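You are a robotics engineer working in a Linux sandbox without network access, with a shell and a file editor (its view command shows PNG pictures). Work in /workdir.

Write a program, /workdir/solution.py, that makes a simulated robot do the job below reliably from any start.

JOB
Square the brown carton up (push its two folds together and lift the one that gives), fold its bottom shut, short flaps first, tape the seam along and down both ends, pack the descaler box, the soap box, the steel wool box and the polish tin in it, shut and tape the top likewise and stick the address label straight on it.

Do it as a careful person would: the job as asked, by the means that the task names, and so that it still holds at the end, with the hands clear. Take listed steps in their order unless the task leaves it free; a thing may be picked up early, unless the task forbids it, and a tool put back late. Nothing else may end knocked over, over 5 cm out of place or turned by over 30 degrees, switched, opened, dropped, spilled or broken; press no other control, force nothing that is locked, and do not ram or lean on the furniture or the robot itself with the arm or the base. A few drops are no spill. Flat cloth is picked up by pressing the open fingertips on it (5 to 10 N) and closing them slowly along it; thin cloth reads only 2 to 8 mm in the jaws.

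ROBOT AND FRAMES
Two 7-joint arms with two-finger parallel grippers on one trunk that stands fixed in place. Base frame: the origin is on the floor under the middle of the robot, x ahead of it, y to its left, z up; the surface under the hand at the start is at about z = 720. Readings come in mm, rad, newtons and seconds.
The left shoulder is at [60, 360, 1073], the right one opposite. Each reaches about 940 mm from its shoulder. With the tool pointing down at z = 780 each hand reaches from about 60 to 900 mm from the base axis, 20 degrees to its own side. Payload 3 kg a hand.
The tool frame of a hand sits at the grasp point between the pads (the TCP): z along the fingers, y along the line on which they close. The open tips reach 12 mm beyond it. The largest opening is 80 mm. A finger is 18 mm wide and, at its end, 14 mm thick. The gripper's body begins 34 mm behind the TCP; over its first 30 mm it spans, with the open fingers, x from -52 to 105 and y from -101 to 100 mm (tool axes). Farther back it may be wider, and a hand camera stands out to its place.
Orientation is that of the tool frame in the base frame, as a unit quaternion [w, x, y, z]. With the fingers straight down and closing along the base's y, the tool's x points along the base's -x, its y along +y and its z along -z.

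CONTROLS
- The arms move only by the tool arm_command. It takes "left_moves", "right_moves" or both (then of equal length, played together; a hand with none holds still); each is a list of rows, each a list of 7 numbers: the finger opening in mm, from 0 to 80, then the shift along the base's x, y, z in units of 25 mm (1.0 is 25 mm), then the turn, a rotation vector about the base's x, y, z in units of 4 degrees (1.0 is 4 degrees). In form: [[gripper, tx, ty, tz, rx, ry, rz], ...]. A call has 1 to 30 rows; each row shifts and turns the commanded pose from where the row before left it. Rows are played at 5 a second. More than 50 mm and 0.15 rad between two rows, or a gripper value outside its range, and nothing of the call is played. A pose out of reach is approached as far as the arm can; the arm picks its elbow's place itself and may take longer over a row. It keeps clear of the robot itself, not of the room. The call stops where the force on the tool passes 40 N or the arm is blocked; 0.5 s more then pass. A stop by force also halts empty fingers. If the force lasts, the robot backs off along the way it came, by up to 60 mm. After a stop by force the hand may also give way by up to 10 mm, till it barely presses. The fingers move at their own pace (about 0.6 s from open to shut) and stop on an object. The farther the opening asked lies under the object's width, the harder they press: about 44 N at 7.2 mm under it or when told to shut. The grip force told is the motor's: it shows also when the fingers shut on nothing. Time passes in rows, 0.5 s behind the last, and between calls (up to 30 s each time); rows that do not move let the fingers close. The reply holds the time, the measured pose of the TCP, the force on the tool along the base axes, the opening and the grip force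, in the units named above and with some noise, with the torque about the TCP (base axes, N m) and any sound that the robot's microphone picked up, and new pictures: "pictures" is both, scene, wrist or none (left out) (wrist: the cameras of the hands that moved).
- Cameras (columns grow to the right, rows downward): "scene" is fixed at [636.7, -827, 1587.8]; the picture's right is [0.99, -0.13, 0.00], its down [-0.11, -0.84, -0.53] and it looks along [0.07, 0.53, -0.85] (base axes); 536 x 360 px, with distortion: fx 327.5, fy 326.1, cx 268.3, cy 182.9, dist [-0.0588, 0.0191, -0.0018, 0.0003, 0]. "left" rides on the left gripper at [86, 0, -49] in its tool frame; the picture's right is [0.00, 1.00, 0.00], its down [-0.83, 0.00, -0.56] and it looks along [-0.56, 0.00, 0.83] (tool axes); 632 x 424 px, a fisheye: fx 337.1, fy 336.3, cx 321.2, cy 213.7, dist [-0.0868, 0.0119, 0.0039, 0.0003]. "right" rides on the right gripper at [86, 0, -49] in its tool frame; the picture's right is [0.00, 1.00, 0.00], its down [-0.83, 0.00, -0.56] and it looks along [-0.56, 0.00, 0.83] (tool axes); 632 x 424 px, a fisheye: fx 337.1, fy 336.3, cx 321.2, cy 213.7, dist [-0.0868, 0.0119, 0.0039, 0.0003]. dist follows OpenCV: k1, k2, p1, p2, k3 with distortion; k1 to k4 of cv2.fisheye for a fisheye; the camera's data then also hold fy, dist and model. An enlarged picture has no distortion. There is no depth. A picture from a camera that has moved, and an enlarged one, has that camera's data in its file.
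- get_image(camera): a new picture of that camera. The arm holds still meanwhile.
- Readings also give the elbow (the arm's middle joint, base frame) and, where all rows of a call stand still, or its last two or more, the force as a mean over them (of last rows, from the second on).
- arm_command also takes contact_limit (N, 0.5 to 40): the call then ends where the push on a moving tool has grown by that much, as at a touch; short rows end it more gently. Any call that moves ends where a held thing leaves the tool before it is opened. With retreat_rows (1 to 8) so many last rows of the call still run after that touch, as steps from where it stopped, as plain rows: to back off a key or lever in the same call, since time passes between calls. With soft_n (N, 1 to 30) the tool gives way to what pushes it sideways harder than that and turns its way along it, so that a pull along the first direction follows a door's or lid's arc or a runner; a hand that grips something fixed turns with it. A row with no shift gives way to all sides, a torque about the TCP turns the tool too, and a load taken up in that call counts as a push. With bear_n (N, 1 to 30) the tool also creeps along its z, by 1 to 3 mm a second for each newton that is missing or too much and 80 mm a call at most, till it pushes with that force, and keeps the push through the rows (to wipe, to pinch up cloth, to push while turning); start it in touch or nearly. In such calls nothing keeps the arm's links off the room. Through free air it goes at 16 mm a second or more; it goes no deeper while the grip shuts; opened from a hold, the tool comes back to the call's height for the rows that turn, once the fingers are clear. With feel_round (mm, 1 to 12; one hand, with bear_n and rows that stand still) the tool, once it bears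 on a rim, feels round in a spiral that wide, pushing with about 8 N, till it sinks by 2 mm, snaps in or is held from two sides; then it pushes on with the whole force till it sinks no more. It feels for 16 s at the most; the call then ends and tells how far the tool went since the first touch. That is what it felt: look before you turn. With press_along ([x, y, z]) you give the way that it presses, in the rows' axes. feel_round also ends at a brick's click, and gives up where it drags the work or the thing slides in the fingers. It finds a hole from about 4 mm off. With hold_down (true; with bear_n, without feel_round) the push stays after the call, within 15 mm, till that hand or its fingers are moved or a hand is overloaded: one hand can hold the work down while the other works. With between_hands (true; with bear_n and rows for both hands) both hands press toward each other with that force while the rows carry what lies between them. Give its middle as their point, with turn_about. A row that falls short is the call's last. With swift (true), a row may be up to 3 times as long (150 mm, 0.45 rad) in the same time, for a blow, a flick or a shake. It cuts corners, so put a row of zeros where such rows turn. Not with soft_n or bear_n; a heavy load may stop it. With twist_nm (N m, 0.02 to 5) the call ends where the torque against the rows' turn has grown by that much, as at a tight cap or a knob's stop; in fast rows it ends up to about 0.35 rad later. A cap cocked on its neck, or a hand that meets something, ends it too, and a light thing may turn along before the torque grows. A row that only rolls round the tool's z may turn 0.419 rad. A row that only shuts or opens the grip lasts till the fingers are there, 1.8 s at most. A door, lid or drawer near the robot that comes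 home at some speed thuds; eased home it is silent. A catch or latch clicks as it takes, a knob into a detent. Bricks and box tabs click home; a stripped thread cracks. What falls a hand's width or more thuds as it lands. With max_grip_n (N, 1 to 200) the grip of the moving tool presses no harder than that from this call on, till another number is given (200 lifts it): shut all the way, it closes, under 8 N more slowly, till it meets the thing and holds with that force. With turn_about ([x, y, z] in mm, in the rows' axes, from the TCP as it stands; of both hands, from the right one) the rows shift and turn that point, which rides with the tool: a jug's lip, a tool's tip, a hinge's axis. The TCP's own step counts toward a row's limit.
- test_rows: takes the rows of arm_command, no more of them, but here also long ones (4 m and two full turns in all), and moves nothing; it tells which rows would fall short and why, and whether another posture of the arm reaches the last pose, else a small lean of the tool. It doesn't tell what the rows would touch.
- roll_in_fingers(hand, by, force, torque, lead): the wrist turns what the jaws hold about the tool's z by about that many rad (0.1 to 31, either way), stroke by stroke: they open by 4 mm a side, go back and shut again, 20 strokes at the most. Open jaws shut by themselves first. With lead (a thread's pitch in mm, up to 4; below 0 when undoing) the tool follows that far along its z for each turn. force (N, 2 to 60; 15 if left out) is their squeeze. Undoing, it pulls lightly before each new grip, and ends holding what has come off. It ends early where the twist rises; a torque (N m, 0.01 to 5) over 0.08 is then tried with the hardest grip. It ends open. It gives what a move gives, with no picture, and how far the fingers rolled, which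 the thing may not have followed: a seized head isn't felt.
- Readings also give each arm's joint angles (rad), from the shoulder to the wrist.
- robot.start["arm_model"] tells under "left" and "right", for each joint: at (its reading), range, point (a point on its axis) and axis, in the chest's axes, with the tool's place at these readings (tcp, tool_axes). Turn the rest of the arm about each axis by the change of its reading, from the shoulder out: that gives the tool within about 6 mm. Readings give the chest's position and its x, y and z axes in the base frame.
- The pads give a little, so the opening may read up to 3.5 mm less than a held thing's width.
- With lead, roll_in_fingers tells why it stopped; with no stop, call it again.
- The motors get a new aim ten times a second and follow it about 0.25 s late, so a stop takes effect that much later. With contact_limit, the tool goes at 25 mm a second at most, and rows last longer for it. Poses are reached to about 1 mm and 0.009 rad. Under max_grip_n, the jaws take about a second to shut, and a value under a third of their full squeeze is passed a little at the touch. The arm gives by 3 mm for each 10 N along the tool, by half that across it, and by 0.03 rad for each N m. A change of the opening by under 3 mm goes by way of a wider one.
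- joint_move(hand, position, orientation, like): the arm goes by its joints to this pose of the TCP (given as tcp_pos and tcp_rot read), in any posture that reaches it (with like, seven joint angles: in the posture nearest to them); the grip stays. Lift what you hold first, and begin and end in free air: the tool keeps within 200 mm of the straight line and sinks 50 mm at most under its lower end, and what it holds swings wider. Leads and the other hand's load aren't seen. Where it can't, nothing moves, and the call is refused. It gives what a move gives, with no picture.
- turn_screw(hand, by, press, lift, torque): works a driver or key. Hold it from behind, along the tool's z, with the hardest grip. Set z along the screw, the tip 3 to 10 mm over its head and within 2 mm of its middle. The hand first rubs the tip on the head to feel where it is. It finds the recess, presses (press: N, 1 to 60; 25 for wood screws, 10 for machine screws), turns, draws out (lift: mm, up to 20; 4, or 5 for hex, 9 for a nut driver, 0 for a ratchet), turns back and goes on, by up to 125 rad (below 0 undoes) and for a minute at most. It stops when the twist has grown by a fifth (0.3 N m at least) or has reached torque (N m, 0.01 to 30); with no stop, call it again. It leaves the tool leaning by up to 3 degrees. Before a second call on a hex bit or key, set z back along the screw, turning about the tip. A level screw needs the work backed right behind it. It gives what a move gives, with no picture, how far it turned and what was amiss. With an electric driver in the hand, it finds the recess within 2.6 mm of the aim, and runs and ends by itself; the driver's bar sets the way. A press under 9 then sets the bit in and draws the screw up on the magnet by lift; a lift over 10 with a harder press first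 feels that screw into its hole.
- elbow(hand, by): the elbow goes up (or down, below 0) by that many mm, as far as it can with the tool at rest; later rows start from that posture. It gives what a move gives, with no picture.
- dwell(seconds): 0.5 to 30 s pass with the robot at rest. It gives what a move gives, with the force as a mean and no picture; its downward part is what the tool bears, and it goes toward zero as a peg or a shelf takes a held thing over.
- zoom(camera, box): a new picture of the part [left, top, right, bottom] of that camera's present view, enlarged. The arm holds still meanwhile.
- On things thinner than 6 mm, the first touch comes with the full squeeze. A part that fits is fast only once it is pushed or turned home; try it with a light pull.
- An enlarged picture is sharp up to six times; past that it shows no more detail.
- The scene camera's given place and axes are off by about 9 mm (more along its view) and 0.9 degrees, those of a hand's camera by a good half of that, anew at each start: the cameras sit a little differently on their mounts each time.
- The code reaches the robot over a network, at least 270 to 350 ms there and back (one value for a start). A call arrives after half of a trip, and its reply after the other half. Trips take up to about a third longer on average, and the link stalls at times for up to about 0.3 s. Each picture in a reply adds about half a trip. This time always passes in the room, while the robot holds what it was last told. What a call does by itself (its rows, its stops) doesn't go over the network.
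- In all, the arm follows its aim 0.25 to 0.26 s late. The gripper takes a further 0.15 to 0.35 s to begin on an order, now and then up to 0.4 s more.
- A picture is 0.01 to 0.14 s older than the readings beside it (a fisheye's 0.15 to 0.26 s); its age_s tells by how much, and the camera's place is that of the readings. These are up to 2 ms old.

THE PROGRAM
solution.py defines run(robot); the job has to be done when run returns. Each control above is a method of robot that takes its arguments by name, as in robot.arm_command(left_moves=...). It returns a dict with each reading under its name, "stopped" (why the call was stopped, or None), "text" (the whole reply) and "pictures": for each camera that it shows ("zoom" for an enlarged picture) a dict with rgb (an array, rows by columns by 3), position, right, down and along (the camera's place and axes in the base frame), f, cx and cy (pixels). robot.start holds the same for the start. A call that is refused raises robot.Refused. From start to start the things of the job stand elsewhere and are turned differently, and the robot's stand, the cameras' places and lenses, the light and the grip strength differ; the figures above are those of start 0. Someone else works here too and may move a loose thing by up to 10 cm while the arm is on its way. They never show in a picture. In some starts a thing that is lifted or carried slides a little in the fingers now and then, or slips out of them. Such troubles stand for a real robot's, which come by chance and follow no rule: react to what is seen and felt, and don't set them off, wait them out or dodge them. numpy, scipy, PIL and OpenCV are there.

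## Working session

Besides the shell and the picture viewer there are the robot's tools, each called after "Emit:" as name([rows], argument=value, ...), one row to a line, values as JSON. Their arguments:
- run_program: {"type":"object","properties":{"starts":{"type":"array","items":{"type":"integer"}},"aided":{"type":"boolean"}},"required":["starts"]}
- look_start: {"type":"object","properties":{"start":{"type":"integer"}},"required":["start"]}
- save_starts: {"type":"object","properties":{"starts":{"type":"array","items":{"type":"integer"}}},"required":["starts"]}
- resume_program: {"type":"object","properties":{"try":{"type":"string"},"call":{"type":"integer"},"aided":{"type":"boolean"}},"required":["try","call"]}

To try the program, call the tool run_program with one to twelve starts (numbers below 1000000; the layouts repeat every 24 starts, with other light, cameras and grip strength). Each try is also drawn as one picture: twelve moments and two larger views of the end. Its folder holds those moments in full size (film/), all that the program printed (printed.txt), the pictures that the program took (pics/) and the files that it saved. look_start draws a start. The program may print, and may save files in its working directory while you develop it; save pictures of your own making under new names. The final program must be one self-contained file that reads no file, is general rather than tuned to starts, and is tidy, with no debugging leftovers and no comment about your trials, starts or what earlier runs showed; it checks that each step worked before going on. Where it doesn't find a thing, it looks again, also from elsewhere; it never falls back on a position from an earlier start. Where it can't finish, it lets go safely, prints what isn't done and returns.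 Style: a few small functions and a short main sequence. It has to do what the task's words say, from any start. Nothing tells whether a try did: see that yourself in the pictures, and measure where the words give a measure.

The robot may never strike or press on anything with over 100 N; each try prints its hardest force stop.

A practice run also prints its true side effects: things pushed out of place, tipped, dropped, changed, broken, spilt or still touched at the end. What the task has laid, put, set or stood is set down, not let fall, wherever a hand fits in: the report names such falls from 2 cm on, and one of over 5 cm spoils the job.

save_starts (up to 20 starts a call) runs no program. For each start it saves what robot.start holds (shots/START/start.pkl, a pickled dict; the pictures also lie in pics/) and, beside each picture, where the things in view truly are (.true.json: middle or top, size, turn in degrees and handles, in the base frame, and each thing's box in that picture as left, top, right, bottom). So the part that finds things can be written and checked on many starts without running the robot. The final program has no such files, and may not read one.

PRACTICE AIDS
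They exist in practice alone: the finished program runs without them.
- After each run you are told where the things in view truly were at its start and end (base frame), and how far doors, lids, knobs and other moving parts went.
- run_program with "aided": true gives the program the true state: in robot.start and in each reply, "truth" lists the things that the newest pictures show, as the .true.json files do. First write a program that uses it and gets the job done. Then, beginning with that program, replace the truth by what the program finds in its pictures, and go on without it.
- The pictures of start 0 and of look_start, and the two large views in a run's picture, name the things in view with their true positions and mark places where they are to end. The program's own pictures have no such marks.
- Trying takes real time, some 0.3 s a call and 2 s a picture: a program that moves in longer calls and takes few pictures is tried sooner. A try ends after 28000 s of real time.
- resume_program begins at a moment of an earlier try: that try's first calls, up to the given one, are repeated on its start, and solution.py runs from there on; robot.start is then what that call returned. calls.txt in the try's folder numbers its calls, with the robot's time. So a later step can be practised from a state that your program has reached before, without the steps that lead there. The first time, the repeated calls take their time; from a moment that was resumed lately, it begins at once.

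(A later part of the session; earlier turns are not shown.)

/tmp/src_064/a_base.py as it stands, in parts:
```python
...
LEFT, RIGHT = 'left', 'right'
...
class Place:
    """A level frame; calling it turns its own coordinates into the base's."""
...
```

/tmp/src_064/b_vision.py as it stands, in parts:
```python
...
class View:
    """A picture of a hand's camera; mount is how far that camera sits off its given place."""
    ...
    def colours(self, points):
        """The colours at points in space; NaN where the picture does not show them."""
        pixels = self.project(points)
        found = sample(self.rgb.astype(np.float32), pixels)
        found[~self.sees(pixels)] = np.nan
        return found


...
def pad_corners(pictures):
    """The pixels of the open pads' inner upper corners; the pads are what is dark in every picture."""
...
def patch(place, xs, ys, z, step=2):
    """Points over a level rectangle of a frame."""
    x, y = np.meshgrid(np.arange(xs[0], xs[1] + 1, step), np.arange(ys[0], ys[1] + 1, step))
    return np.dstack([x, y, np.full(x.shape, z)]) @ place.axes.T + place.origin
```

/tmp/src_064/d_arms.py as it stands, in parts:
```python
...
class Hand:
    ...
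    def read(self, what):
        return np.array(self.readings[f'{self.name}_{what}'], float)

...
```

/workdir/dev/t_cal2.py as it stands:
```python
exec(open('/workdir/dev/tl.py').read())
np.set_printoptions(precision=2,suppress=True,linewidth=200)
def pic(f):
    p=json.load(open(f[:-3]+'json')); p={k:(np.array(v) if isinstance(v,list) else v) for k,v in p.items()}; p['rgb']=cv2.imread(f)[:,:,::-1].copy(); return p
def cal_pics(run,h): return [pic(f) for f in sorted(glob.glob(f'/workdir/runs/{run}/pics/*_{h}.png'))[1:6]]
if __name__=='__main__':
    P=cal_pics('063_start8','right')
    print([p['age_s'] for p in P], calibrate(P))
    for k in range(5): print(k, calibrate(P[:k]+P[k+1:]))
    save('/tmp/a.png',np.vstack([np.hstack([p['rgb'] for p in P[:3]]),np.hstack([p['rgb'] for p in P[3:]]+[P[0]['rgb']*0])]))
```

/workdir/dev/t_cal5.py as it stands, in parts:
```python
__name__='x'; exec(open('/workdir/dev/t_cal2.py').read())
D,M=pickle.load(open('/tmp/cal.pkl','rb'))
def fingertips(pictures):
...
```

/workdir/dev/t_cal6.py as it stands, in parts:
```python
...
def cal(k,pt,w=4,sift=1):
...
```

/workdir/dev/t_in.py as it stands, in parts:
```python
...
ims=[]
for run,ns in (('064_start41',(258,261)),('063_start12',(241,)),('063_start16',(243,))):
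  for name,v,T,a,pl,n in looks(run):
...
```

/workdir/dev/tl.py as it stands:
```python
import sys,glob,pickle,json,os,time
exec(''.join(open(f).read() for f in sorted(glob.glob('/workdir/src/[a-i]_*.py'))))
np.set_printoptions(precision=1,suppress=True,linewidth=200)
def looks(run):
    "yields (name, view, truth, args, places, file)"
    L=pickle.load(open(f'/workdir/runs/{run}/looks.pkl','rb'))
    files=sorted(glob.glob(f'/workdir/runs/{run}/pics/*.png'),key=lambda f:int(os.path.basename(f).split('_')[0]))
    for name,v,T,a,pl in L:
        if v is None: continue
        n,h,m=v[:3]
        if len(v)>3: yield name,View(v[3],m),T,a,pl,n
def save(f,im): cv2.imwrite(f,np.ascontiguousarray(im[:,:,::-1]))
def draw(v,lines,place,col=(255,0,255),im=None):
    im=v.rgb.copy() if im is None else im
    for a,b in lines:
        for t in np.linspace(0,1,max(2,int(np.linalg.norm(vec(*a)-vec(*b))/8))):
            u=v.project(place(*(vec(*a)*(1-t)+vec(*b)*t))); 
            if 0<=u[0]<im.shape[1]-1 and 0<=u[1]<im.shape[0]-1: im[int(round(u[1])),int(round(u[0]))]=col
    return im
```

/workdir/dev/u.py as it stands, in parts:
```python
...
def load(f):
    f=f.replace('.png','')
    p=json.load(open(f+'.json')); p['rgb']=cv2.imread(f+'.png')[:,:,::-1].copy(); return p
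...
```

View /tmp/a.png

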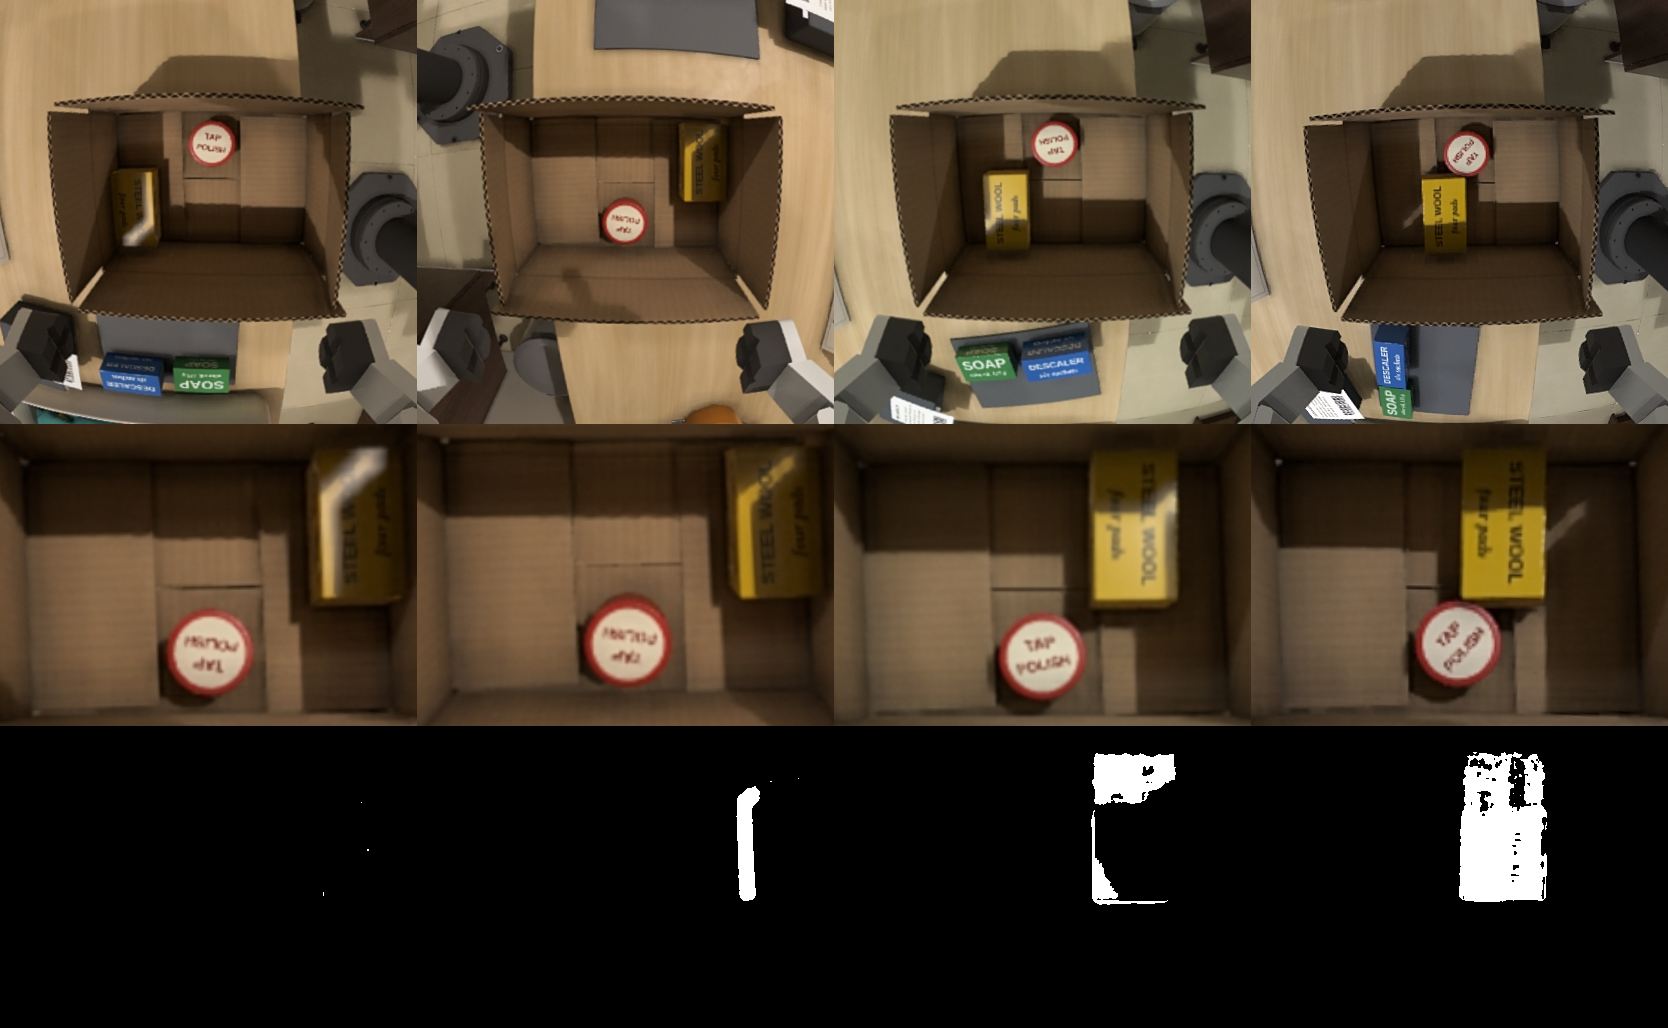

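```bash
cd /workdir && cat > dev/t_col.py <<'E'
__name__='x'; exec(open('/workdir/dev/t_cal2.py').read())
D,M=pickle.load(open('/tmp/cal.pkl','rb'))
for run in ('064_start28','064_start29','064_start35','064_start41'):
    for h in (RIGHT,LEFT): D[run.replace('start','')+h[0]]=cal_pics(run,h)
def chroma(c): c=np.asarray(c,float); return np.round([c[0]/c[1],c[2]/c[1]],2)
for k,P in D.items():
    if k.startswith(('062','058','057')) : continue
    cs=pad_corners(P).round().astype(int); link=[]
    for (u,v),s in zip(cs,(-1,1)):
        link+=[np.median(p['rgb'][min(v+50,412):v+62,u+s*55-6:u+s*55+6].reshape(-1,3),0) for p in P]
    link=np.array(link); ch=np.array([chroma(c) for c in link])
    tab=[np.nanmedian(View(p,np.zeros(6)).colours(patch(Place(0,0,0),(520,940),(-800,120),0,10)).reshape(-1,3),0) for p in P]
    px=np.vstack([p['rgb'][60:250,150:490].reshape(-1,3) for p in P]).astype(float)+1
    print(k,'link',np.median(ch,0),ch.std(0),np.median(link[:,1]),'table',chroma(np.median(tab,0)),'ratio',chroma(np.median(tab,0))/np.median(ch,0))
E
python3 dev/t_col.py
```

```text
054_0r link [1.04 0.89] [0.01 0.01] 95.5 table [1.28 0.68] ratio [1.24 0.76]
054_0l link [1.04 0.88] [0.01 0.01] 101.0 table [1.18 0.72] ratio [1.13 0.82]
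054_1r link [1.05 0.88] [0.01 0.02] 107.5 table [1.28 0.68] ratio [1.22 0.78]
054_1l link [1.12 0.85] [0.01 0.01] 81.5 table [1.37 0.67] ratio [1.22 0.79]
054_2r link [1.06 0.87] [0.   0.02] 84.5 table [1.32 0.66] ratio [1.25 0.76]
054_2l link [1.06 0.87] [0.01 0.01] 90.5 table [1.29 0.69] ratio [1.22 0.79]
054_3r link [1.04 0.86] [0.01 0.02] 135.0 table [1.27 0.66] ratio [1.22 0.77]
054_3l link [1.06 0.88] [0.01 0.01] 112.5 table [1.27 0.66] ratio [1.2  0.75]
054_4r link [1.06 0.89] [0.01 0.02] 107.5 table [1.29 0.69] ratio [1.22 0.78]
054_4l link [1.06 0.87] [0.01 0.01] 104.5 table [1.17 0.7 ] ratio [1.1 0.8]
054_6r link [1.08 0.86] [0.01 0.02] 107.0 table [1.33 0.69] ratio [1.23 0.8 ]
054_6l link [0.99 0.9 ] [0.01 0.01] 94.5 table [1.17 0.68] ratio [1.18 0.76]
054_8r link [1.07 0.87] [0.01 0.02] 113.0 table [1.3  0.66] ratio [1.21 0.76]
054_8l link [1.08 0.86] [0.01 0.01] 105.0 table [1.29 0.66] ratio [1.19 0.77]
054_9r link [1.04 0.92] [0.01 0.02] 107.5 table [1.23 0.75] ratio [1.19 0.82]
054_9l link [1.  0.9] [0.01 0.01] 87.5 table [1.24 0.68] ratio [1.24 0.76]
054_11r link [1.01 0.92] [0.01 0.02] 104.0 table [1.23 0.71] ratio [1.22 0.77]
054_11l link [1.05 0.93] [0.01 0.01] 97.5 table [1.27 0.7 ] ratio [1.21 0.76]
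054_12r link [1.   0.92] [0.01 0.02] 122.5 table [1.22 0.69] ratio [1.22 0.75]
054_12l link [1.11 0.87] [0.   0.01] 100.5 table [1.32 0.71] ratio [1.19 0.82]
054_14r link [1.   0.93] [0.01 0.02] 124.0 table [1.23 0.75] ratio [1.22 0.81]
054_14l link [1.02 0.92] [0.01 0.02] 118.0 table [1.19 0.72] ratio [1.17 0.78]
054_17r link [1.01 0.92] [0.01 0.02] 116.5 table [1.2 0.7] ratio [1.19 0.76]
054_17l link [1.08 0.9 ] [0.01 0.01] 139.0 table [1.27 0.73] ratio [1.18 0.81]
063_8r link [1.07 0.87] [0.01 0.02] 113.0 table [1.3  0.66] ratio [1.21 0.76]
063_8l link [1.08 0.86] [0.01 0.01] 105.0 table [1.28 0.66] ratio [1.18 0.77]
063_16r link [1.01 0.96] [0.01 0.01] 102.75 table [1.24 0.73] ratio [1.23 0.76]
063_16l link [0.98 0.95] [0.01 0.01] 95.75 table [1.08 0.75] ratio [1.1  0.79]
063_12r link [1.   0.92] [0.01 0.02] 122.5 table [1.22 0.69] ratio [1.22 0.75]
063_12l link [1.1  0.87] [0.01 0.01] 100.0 table [1.32 0.71] ratio [1.19 0.82]
063_4r link [1.07 0.89] [0.01 0.01] 107.5 table [1.29 0.69] ratio [1.21 0.78]
063_4l link [1.06 0.87] [0.01 0.01] 104.5 table [1.17 0.7 ] ratio [1.11 0.8 ]
064_28r link [1.05 0.88] [0.01 0.02] 102.0 table [1.29 0.67] ratio [1.23 0.76]
064_28l link [1.09 0.85] [0.01 0.01] 98.0 table [1.21 0.68] ratio [1.11 0.8 ]
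064_29r link [1.   0.95] [0.01 0.02] 89.5 table [1.26 0.75] ratio [1.26 0.79]
064_29l link [1.03 0.93] [0.01 0.01] 91.5 table [1.25 0.7 ] ratio [1.21 0.76]
064_35r link [1.05 0.87] [0.01 0.01] 101.5 table [1.29 0.66] ratio [1.23 0.76]
064_35l link [1.12 0.82] [0.01 0.01] 99.75 table [1.28 0.67] ratio [1.14 0.82]
064_41r link [1.08 0.89] [0.01 0.02] 106.25 table [1.29 0.67] ratio [1.19 0.76]
064_41l link [1.08 0.87] [0.   0.01] 102.0 table [1.28 0.7 ] ratio [1.19 0.8 ]
```

```bash
cd /workdir && wc -l src/* && cat src/a_base.py src/b_vision.py
```

```text
   71 src/a_base.py
  187 src/b_vision.py
   80 src/c_things.py
  164 src/d_arms.py
  245 src/e_square.py
  162 src/f_flaps.py
  200 src/g_tape.py
  216 src/h_pack.py
   66 src/i_label.py
   23 src/y_main.py
 1414 total
"""Squares a flat carton up, shuts and tapes its bottom, packs it, shuts and tapes its top and labels it.

Lengths are in mm, angles in degrees, forces in N. A carton's own frame has x along its seam.
"""
import contextlib
import itertools
import re

import cv2
import numpy as np
from scipy.optimize import least_squares
from scipy.spatial.transform import Rotation

LEFT, RIGHT = 'left', 'right'
X, Y, Z = np.eye(3)
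TABLE = 720.0


class Failed(Exception):
    """A step that could not be done."""


def vec(*values):
    return np.array(values, float)


def unit(v):
    return v / np.linalg.norm(v, axis=-1, keepdims=True)


def sin(angle):
    return np.sin(np.radians(angle))


def cos(angle):
    return np.cos(np.radians(angle))


def rot(axis, angle):
    return Rotation.from_rotvec(unit(axis) * np.radians(angle)).as_matrix()


def tool(fingers, camera):
    """The tool's axes, given where its fingers point and on which side its camera is."""
    z = unit(fingers)
    x = unit(camera - (camera @ z) * z)
    return np.column_stack([x, np.cross(z, x), z])


def wrap(angle, period=360):
    return (angle + period / 2) % period - period / 2


DOWN, CAMERA_LEFT, CAMERA_RIGHT = tool(-Z, -X), tool(-Z, Y), tool(-Z, -Y)


class Place:
    """A level frame; calling it turns its own coordinates into the base's."""

    def __init__(self, x, y, yaw, z=TABLE, score=0.0):
        self.origin, self.yaw, self.axes, self.score = vec(x, y, z), yaw, rot(Z, yaw), score

    def __call__(self, x, y, z):
        return self.origin + self.axes @ vec(x, y, z)

    def local(self, point):
        return (point - self.origin) @ self.axes

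    def near(self, other, shift, turn):
        return np.linalg.norm((self.origin - other.origin)[:2]) < shift and abs(wrap(self.yaw - other.yaw)) < turn


# ---------------------------------------------------------------- pictures

class View:
    """A picture of a hand's camera; mount is how far that camera sits off its given place."""

    def __init__(self, picture, mount):
        self.picture, self.rgb = picture, picture['rgb']
        given = np.column_stack([picture['right'], picture['down'], picture['along']])
        self.origin = picture['position'] + given @ mount[:3]
        self.axes = given @ Rotation.from_rotvec(np.radians(mount[3:])).as_matrix()
        self.centre, self.focal = vec(picture['cx'], picture['cy']), vec(picture['f'], picture['fy'])
        self.edges = {}

    def _stretch(self, angle):
        k, a2 = self.picture['dist'], angle * angle
        return 1 + a2 * (k[0] + a2 * (k[1] + a2 * (k[2] + a2 * k[3])))

    def project(self, points):
        p = (points - self.origin) @ self.axes
        radius = np.hypot(p[..., 0], p[..., 1]) + 1e-9
        angle = np.arctan2(radius, p[..., 2])
        return self.centre + self.focal * p[..., :2] * (angle * self._stretch(angle) / radius)[..., None]

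    def rays(self, pixels):
        p = (pixels - self.centre) / self.focal
        angle = radius = np.hypot(p[..., 0], p[..., 1]) + 1e-9
        for _ in range(10):
            angle = radius / self._stretch(angle)
        return np.concatenate([p * (np.sin(angle) / radius)[..., None], np.cos(angle)[..., None]], -1) @ self.axes.T

    def sees(self, pixels):
        """Which pixels lie in the lens's circle and clear of the open fingers."""
        u, v = np.moveaxis(pixels - self.centre, -1, 0)
        inside = (pixels > 3).all(-1) & (pixels < vec(*self.rgb.shape[1::-1]) - 4).all(-1) & (u * u + v * v < 315 ** 2)
        return inside & ((v < 85) | (np.abs(u) < 110))

    def colours(self, points):
        """The colours at points in space; NaN where the picture does not show them."""
        pixels = self.project(points)
        found = sample(self.rgb.astype(np.float32), pixels)
        found[~self.sees(pixels)] = np.nan
        return found


def sample(image, pixels):
    """Bilinear lookup."""
    u = np.clip(pixels[..., 0], 0, image.shape[1] - 1.001)
    v = np.clip(pixels[..., 1], 0, image.shape[0] - 1.001)
    i, j = v.astype(int), u.astype(int)
    a, b = (v - i)[..., None], (u - j)[..., None]
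    return (image[i, j] * (1 - b) + image[i, j + 1] * b) * (1 - a) + (image[i + 1, j] * (1 - b) + image[i + 1, j + 1] * b) * a


def pad_corners(pictures):
    """The pixels of the open pads' inner upper corners; the pads are what is dark in every picture."""
    light = np.sort([picture['rgb'][250:].max(-1) for picture in pictures], 0)[-2:].mean(0)
    middle, corners = light.shape[1] // 2, []
    for side in (-1, 1):
        half = light[:, middle::side][:, :200]
        smooth = cv2.blur(half, (25, 25))
        _, parts = cv2.connectedComponents((half < 0.6 * smooth.min() + 0.4 * np.median(half)).astype(np.uint8))
        rows, columns = np.nonzero(parts == parts.flat[smooth.argmin()])
        corners.append((middle + side * np.sort(columns)[:60].mean(), 250 + np.sort(rows)[:60].mean()))
    return np.array(corners)


def shared_spots(pictures):
    """For each two pictures, their numbers and the pixels at which both show the same spots."""
    sift, matcher, spots = cv2.SIFT_create(contrastThreshold=0.02), cv2.BFMatcher(), []
    for picture in pictures:
        keys, marks = sift.detectAndCompute(cv2.cvtColor(picture['rgb'], cv2.COLOR_RGB2GRAY), None)
        pixels = np.array([key.pt for key in keys]) - 0.25
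        seen = View(picture, np.zeros(6)).sees(pixels)
        spots.append((pixels[seen], marks[seen]))
    for i, j in itertools.combinations(range(len(pictures)), 2):
        good = [a for a, b in matcher.knnMatch(spots[i][1], spots[j][1], k=2) if a.distance < 0.75 * b.distance]
        yield i, j, spots[i][0][[m.queryIdx for m in good]], spots[j][0][[m.trainIdx for m in good]]


def calibrate(pictures):
    """Finds the camera's mount: the one with which the pads show where they are and the rays to each spot meet."""
    pairs, corners, given = list(shared_spots(pictures)), pad_corners(pictures), View(pictures[0], np.zeros(6))
    pads = given.origin + vec((-42.9, 36.3, 110), (42.9, 36.3, 110)) @ given.axes.T

    def misses(mount, slack):
        views = [View(picture, mount) for picture in pictures]
        parts = [mount / vec(2, 2, 3, 0.2, 0.2, 0.2), 3 * (views[0].project(pads) - corners).ravel()]
        for i, j, first, second in pairs:
            base, a, b = unit(views[j].origin - views[i].origin), views[i].rays(first), views[j].rays(second)
            across_a, across_b = np.cross(base, a), np.cross(base, b)
            miss = np.sum(across_a * b, -1) / np.sqrt(np.sum(across_a ** 2 + across_b ** 2, -1)) * given.focal[0]
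            parts.append(slack * np.arctan(miss / slack))
        return np.concatenate(parts)

    mount = np.zeros(6)
    for slack in (4, 1):
        mount = least_squares(misses, mount, args=(slack,), x_scale=vec(10, 10, 10, 1, 1, 1)).x
    return mount


def edge_maps(view, spread):
    """For each of eight directions, how clearly an edge runs that way within spread pixels (0 to 1)."""
    if spread not in view.edges:
        if spread:
            disc = cv2.getStructuringElement(cv2.MORPH_ELLIPSE, (2 * spread + 1,) * 2)
            maps = [cv2.dilate(m, disc) for m in edge_maps(view, 0)]
        else:
            light = cv2.GaussianBlur(np.log(view.rgb.astype(np.float32) + 20), (0, 0), 0.7)
            du, dv = cv2.Sobel(light, -1, 1, 0, scale=1 / 8), cv2.Sobel(light, -1, 0, 1, scale=1 / 8)
            across = [np.linalg.norm(dv * cos(a) - du * sin(a), axis=-1) for a in np.arange(8) * 22.5]
            clear = [np.maximum(across[k] - across[k - 4], 0) for k in range(8)]
            seen = view.sees(np.dstack(np.meshgrid(np.arange(light.shape[1]), np.arange(light.shape[0]))))
            maps = [np.where(seen, c / (c + 0.06), 0.1).astype(np.float32) for c in clear]
        view.edges[spread] = np.stack(maps)
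    return view.edges[spread]


def outline(*corners):
    """The lines round a polygon."""
    return list(zip(corners, corners[1:] + corners[:1]))


def rectangle(length, width, z, x=0, y=0):
    return outline(*[(x + a * length / 2, y + b * width / 2, z) for a, b in ((1, 1), (-1, 1), (-1, -1), (1, -1))])


def circle(radius, z, x=0, y=0):
    return outline(*[(x + radius * cos(a), y + radius * sin(a), z) for a in range(0, 360, 15)])


def match(views, lines, poses, spread=0, count=300):
    """How well the lines of a model lie on edges in the views, for each of the poses (x, y, yaw, z)."""
    lines = np.array(lines, float)
    lengths = np.linalg.norm(lines[:, 1] - lines[:, 0], axis=1)
    along = np.interp((np.arange(count) + 0.5) / count * lengths.sum(), np.r_[0, lengths.cumsum()], np.arange(len(lines) + 1))
    start, end = np.moveaxis(lines[along.astype(int)], 1, 0)
    points = start + (end - start) * (along % 1)[:, None]
    total = np.zeros(len(poses))
    for yaw in np.unique(poses[:, 2]):
        chosen = poses[:, 2] == yaw
        placed = points @ rot(Z, yaw).T + poses[chosen][:, None, [0, 1, 3]]
        middle = placed.mean(0)
        for view in views:
            way = view.project(middle + unit(end - start) @ rot(Z, yaw).T) - view.project(middle)
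            kind = np.round(np.arctan2(way[:, 1], way[:, 0]) * 8 / np.pi).astype(int) % 8
            maps = edge_maps(view, spread)
            pixels = np.clip(view.project(placed), 0, vec(*maps.shape[:0:-1]) - 1)
            pixels[..., 1] += kind * maps.shape[1]
            total[chosen] += sample(maps.reshape(-1, maps.shape[2], 1), pixels).mean((1, 2))
    return total / len(views)


def grid(middle, reach, turn, step, turn_step):
    shifts = np.arange(-(reach // step), reach // step + 1) * step
    turns = np.arange(-(turn // turn_step), turn // turn_step + 1) * turn_step
    return middle + np.array(list(itertools.product(shifts, shifts, turns, [0])))


def fit(views, lines, guess, reach, turn):
    """The place of a model within reach and turn of a guess; its score tells how well it lies on edges."""
    turn_step = np.degrees(6 / np.linalg.norm(np.array(lines, float)[..., :2], axis=-1).max())
    poses = grid(vec(*guess.origin[:2], guess.yaw, guess.origin[2]), reach, turn, 5, turn_step)
    scores, found = match(views, lines, poses, 3, 90), []
    for _ in range(5):
        pose = poses[scores.argmax()]
        scores[(np.abs(poses - pose) < vec(8, 8, 1.5 * turn_step, 1)).all(1)] = 0
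        for step, spread in ((2, 1), (1, 0), (0.4, 0)):
            nearby = grid(pose, 2 * step, 2 * step * turn_step / 5, step, step * turn_step / 5)
            fine = match(views, lines, nearby, spread)
            pose = nearby[fine.argmax()]
        found.append(Place(*pose, score=fine.max()))
    return max(found, key=lambda place: place.score)


def tinted(colours, hue, saturation, value=0.12):
    """Which colours have a hue (degrees) and a saturation in the given ranges."""
    shown = np.nan_to_num(colours).astype(np.float32).reshape(-1, 1, 3) / 255
    h, s, v = np.moveaxis(cv2.cvtColor(shown, cv2.COLOR_RGB2HSV).reshape(colours.shape), -1, 0)
    return ((h - hue[0]) % 360 <= hue[1] - hue[0]) & (s >= saturation[0]) & (s <= saturation[1]) & (v > value)


def patch(place, xs, ys, z, step=2):
    """Points over a level rectangle of a frame."""
    x, y = np.meshgrid(np.arange(xs[0], xs[1] + 1, step), np.arange(ys[0], ys[1] + 1, step))
    return np.dstack([x, y, np.full(x.shape, z)]) @ place.axes.T + place.origin
```

```bash
cd /workdir && cat src/c_things.py src/d_arms.py
```

```text
# ---------------------------------------------------------------- the things and how they look

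def mirrored(lines, axis):
    flip = np.where(np.arange(3) == axis, -1, 1)
    return list(lines) + [(vec(*a) * flip, vec(*b) * flip) for a, b in lines]


def flat_carton(rise=2.0):
    """The flat carton, about the middle of its lower long wall, with its short walls at an angle."""
    def short(x, s):
        return x, 114 - s * cos(rise), 5.5 + s * sin(rise)

    def long(x, s):
        return x, short(x, 168)[1] - s, short(x, 168)[2] + 2
    return mirrored([(short(0, 0), short(47, 0)), (short(47, 4), short(131.5, 4)), (short(131.5, 4), short(131.5, 164)),
                     (short(47, 164), short(131.5, 164)), (long(51, 1), long(137, 1)), (long(137, 1), long(137, 235)),
                     (long(0, 235), long(137, 235))], 0)


TAPE_GUN = (rectangle(127, 20, 44, -89, -17) + circle(53.5, 55, 34, 8) + circle(37, 55, 34, 8) + circle(12, 55, 140, -50.5))
LABEL, LABEL_HEIGHT = rectangle(114, 76, 0), 795.0
BOARD, BOARD_TOP = rectangle(220, 170, 6), 726.0
BASKET, BASKET_TOP = rectangle(498, 288, 85), 805.0

# The goods' sizes, ranges of hue and least saturations.
TIN, STEEL_WOOL, SOAP, DESCALER = 'polish tin', 'steel wool box', 'soap box', 'descaler box'
GOODS = {TIN: ((54, 54, 31), (340, 374), 0.4), STEEL_WOOL: ((90, 50, 42), (40, 66), 0.68),
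         SOAP: ((85, 54, 32), (95, 165), 0.3), DESCALER: ((95, 45, 50), (196, 245), 0.35)}


def good_lines(size):
    length, width, height = size
    if length == width:
        return circle(length / 2, height) + circle(length / 2, 0)[::2]
    return rectangle(length, width, height) * 2 + rectangle(length, width, 0)


def spot_good(view, name, floor, xs, ys):
    """Where the colour of a good shows most over a part of a floor; None if it does not show."""
    size, hue, saturation = GOODS[name]
    area = patch(floor, xs, ys, size[2] * 0.8, 4)
    mask = tinted(view.colours(area), hue, (saturation, 1)).astype(np.float32)
    share = cv2.GaussianBlur(cv2.blur(mask, (13, 13)), (0, 0), 3)
    return area.reshape(-1, 3)[share.argmax()] if share.max() > 0.06 else None


FAR, NEAR, LEFT_FLAP, RIGHT_FLAP = (1, 0), (-1, 0), (0, 1), (0, -1)
UNFOLDED = dict.fromkeys((FAR, NEAR, LEFT_FLAP, RIGHT_FLAP), 0)
BOTTOM_UP, UPRIGHT = TABLE + 183, TABLE + 98


def flap_lines(flap, angle):
    """A flap of the standing carton that is folded in by an angle. The short flaps' hinges are at z = 0."""
    out, along = vec(*flap, 0), vec(*flap[::-1], 0) * (80 if flap[0] else 117)
    hinge = out * 121.5 if flap[0] else out * 86.5 + Z * 3.5
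    up, face = Z * cos(angle) - out * sin(angle), (out * cos(angle) + Z * sin(angle)) * 1.75
    edges = [hinge + up * 85 + face] + [hinge + up * 85 - face] * int(angle < 45) + [hinge + face] * int(angle >= 45)
    return [(p - along, p + along) for p in edges] + [(hinge + side, hinge + side + up * 85) for side in (along, -along)]


def skewed(lines, box):
    """The creases keep the carton two degrees out of square."""
    skew = sin(2) if box.origin[2] == BOTTOM_UP else -sin(2)
    return np.array(lines, float) @ (np.eye(3) + skew * np.outer(Y, X))


def open_carton(angles):
    corners = mirrored(mirrored([((120, 85, 0), (120, 85, -90))], 0), 1)
    return corners + [line for flap, angle in angles.items() for line in flap_lines(flap, angle)]


def lying_carton(lean):
    """The squared carton on its long wall, about that wall's middle."""
    y, z = 172 * sin(lean), 172 * cos(lean) + 4
    return mirrored(mirrored([((51, 118, 0), (137, 118, 0))], 1) + [((137, -118, 2), (137, 118, 2))], 0) + mirrored(
        [((137, y - 118, z), (137, y + 118, z))] + [((0, y + side, z), (137, y + side, z)) for side in (-120, 120)], 0)


SHUT_CARTON = mirrored([((-117, 88, 4), (117, 88, 4))], 1) + mirrored([((123, -84, 1), (123, 84, 1))], 0)


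# ---------------------------------------------------------------- the arms

class Stopped(Failed):
    """A move that ended before its time."""


class Short(Stopped):
    """A move that ended at a pose out of reach."""


class Hand:
    """One arm with its readings, the pose that it was last told, and its camera."""

    def __init__(self, robot, name):
        self.robot, self.name, self.side = robot, name, 1 if name == LEFT else -1
        self.readings, self.heard, self.mount = dict(robot.start), '', np.zeros(6)
        self.aim, self.gap, self.load, self.view = self.pose(), 80, False, None

    def read(self, what):
        return np.array(self.readings[f'{self.name}_{what}'], float)

    def pose(self):
        return self.read('tcp_pos'), Rotation.from_quat(np.roll(self.read('tcp_rot'), -1)).as_matrix()

    def call(self, control, **arguments):
        self.readings.update(getattr(self.robot, control)(**arguments))

    def follow(self, path, **options):
        return play({self: path}, **options)

    def move(self, position=None, axes=None, gap=None, **options):
        """Goes straight to a pose; a wide turn about the upright goes by way of the wrist's middle."""
        wide = axes is not None and axes[:, 0] @ self.aim[1][:, 0] < -0.5 and max(axes[2, 2], self.aim[1][2, 2]) < -0.8
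        halfway = [((self.aim[0] + position) / 2, DOWN, gap)] if wide else []
        return self.follow(halfway + [(position, axes, gap)], **options)

    def shift(self, offset, **options):
        return self.move(self.aim[0] + offset, **options)

    def rise(self, height, **options):
        self.shift(Z * max(height - self.aim[0][2], 0), **options)

    def touch(self, offset, force=4, step=4):
        """Moves on till something is felt, and tells whether anything was."""
        return self.shift(offset, step=step, contact_limit=force)

    def bear(self, force, along=-Z, offset=0, **options):
        """Presses with a force, on the spot or while moving, and keeps it up afterwards."""
        self.shift(offset, bear_n=force, press_along=list(along), hold_down=True, **options)

    def grip(self, least, most, force=200):
        """Shuts the fingers and tells whether they hold something of the expected thickness."""
        self.move(gap=0, tail=5, max_grip_n=force)
        self.load = bool(least < self.read('opening') < most)
        return self.load

    def release(self, gap):
        self.load = False
        self.move(gap=min(gap, 80), tail=3, brushing=True)

    def withdraw(self):
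        """Sets down what the hand still holds and backs away."""
        if self.load:
            self.touch(Z * (TABLE + 25 - self.aim[0][2]))
        self.release(self.read('opening') + 12)
        with contextlib.suppress(Short):
            self.shift(-45 * self.aim[1][:, 2], step=15, brushing=True)
        with contextlib.suppress(Short):
            self.rise(1020 if self.aim[1][2, 2] < -0.5 else 890, brushing=True)

    def back_off(self):
        self.withdraw()
        self.go_home(vec(560, self.aim[0][1], 1080))

    def jump(self, position, axes, like):
        """Goes to a pose by the joints, in the posture nearest to a given one."""
        self.call('joint_move', hand=self.name, position=list(position), like=like,
                  orientation=list(np.roll(Rotation.from_matrix(axes).as_quat(), 1)))
        self.aim = self.pose()
        if self.readings['stopped']:
            raise Stopped(self.readings['stopped'])

    def wait(self, seconds):
        self.call('dwell', seconds=seconds)

    def go_home(self, position):
        self.jump(position, DOWN, [0.44, 0.44, 0.07, 1.6, 0, 1.1, 0.5] if self.side > 0 else [-0.6, 0.2, 0, 1.7, 0, 1.1, -0.5])

    def look(self, position=None, axes=None):
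        if position is not None:
            with contextlib.suppress(Short):
                self.move(position, axes, None if self.load else 80, tail=1)
        self.call('get_image', camera=self.name)
        self.view = View(self.readings['pictures'][self.name], self.mount)
        return self.view

    def reaches(self, position, axes):
        return np.linalg.norm(position - 207 * axes[:, 2] - vec(60, 360 * self.side, 1073)) < 785


def row(before, after):
    """The command that leads from one (position, axes) to the next (position, axes, gap)."""
    turn = np.degrees(Rotation.from_matrix(after[1] @ before[1].T).as_rotvec())
    return [float(after[2]), *((after[0] - before[0]) / 25).tolist(), *(turn / 4).tolist()]


def in_steps(paths, step):
    """Cuts the hands' paths of (position, axes, gap) into equally many short steps; None keeps a value."""
    steps = {hand: [(*hand.aim, hand.gap)] for hand in paths}
    for goals in zip(*paths.values()):
        goals = {hand: [old if new is None else new for old, new in zip(steps[hand][-1], goal)]
                 for hand, goal in zip(paths, goals)}
        turns = {hand: Rotation.from_matrix(goals[hand][1] @ steps[hand][-1][1].T).as_rotvec() for hand in paths}
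        count = int(max(max(np.linalg.norm(goals[hand][0] - steps[hand][-1][0]) / step, np.linalg.norm(turns[hand]) / 0.14)
                        for hand in paths) - 1e-6) + 1
        for hand, (position, _, gap) in goals.items():
            start, axes, _ = steps[hand][-1]
            steps[hand] += [(start + (position - start) * t, Rotation.from_rotvec(turns[hand] * t).as_matrix() @ axes, gap)
                            for t in np.arange(1, count + 1) / count]
    return {hand: poses[1:] for hand, poses in steps.items()}


def play(paths, step=45, tail=0, brushing=False, **options):
    """Moves the hands along their paths together and tells whether a touch that was asked for ended it.

    Brushing fingers may lose what they touch and go on; any other stop raises Stopped."""
    steps = {hand: poses + poses[-1:] * tail for hand, poses in in_steps(paths, step).items()}
    first = next(iter(paths))
    while steps[first]:
        moves = {f'{hand.name}_moves': [row(a, b) for a, b in zip([hand.aim] + poses, poses[:30])] for hand, poses in steps.items()}
        reply = first.robot.arm_command(**moves, **options)
        stopped, short = reply['stopped'] or '', ''.join(re.findall(r'\w+ hand out of reach.*', reply['text']))
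        done, lost = int(re.search(r'row (\d+)|$', stopped + short).group(1) or 30), 'left the tool' in stopped
        for hand, poses in steps.items():
            hand.readings.update(reply)
            hand.heard += ''.join(re.findall(r'heard:.*', reply['text']))
            *hand.aim, hand.gap = poses[:done][-1]
            at_rest = tail and len(poses) <= 30 and np.linalg.norm(hand.read('contact_force')) < 2
            if stopped or at_rest or 'bear_n' in options or f'{hand.name} hand' in short:
                hand.aim = hand.pose()
            hand.load &= not (lost and f'{hand.name} hand' in stopped)
        if lost and brushing:
            return play({hand: poses[done:] or poses[-1:] for hand, poses in steps.items()}, step, 0, brushing, **options)
        if stopped and (lost or 'contact_limit' not in options):
            raise Stopped(stopped)
        if short and not stopped and any(np.linalg.norm(poses[-1][0] - hand.aim[0]) > 15 for hand, poses in steps.items()):
            raise Short(short)
        if stopped or short:
            return bool(stopped)
        steps = {hand: poses[30:] for hand, poses in steps.items()}
    return False


def attempt(what, step, left, right, *arguments, tries=3):
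    """Repeats a step till it reports success; after a move that was stopped the right hand backs away first."""
    for _ in range(tries):
        try:
            if step(left, right, *arguments):
                return
        except Stopped:
            right.back_off()
    raise Failed(what)
```

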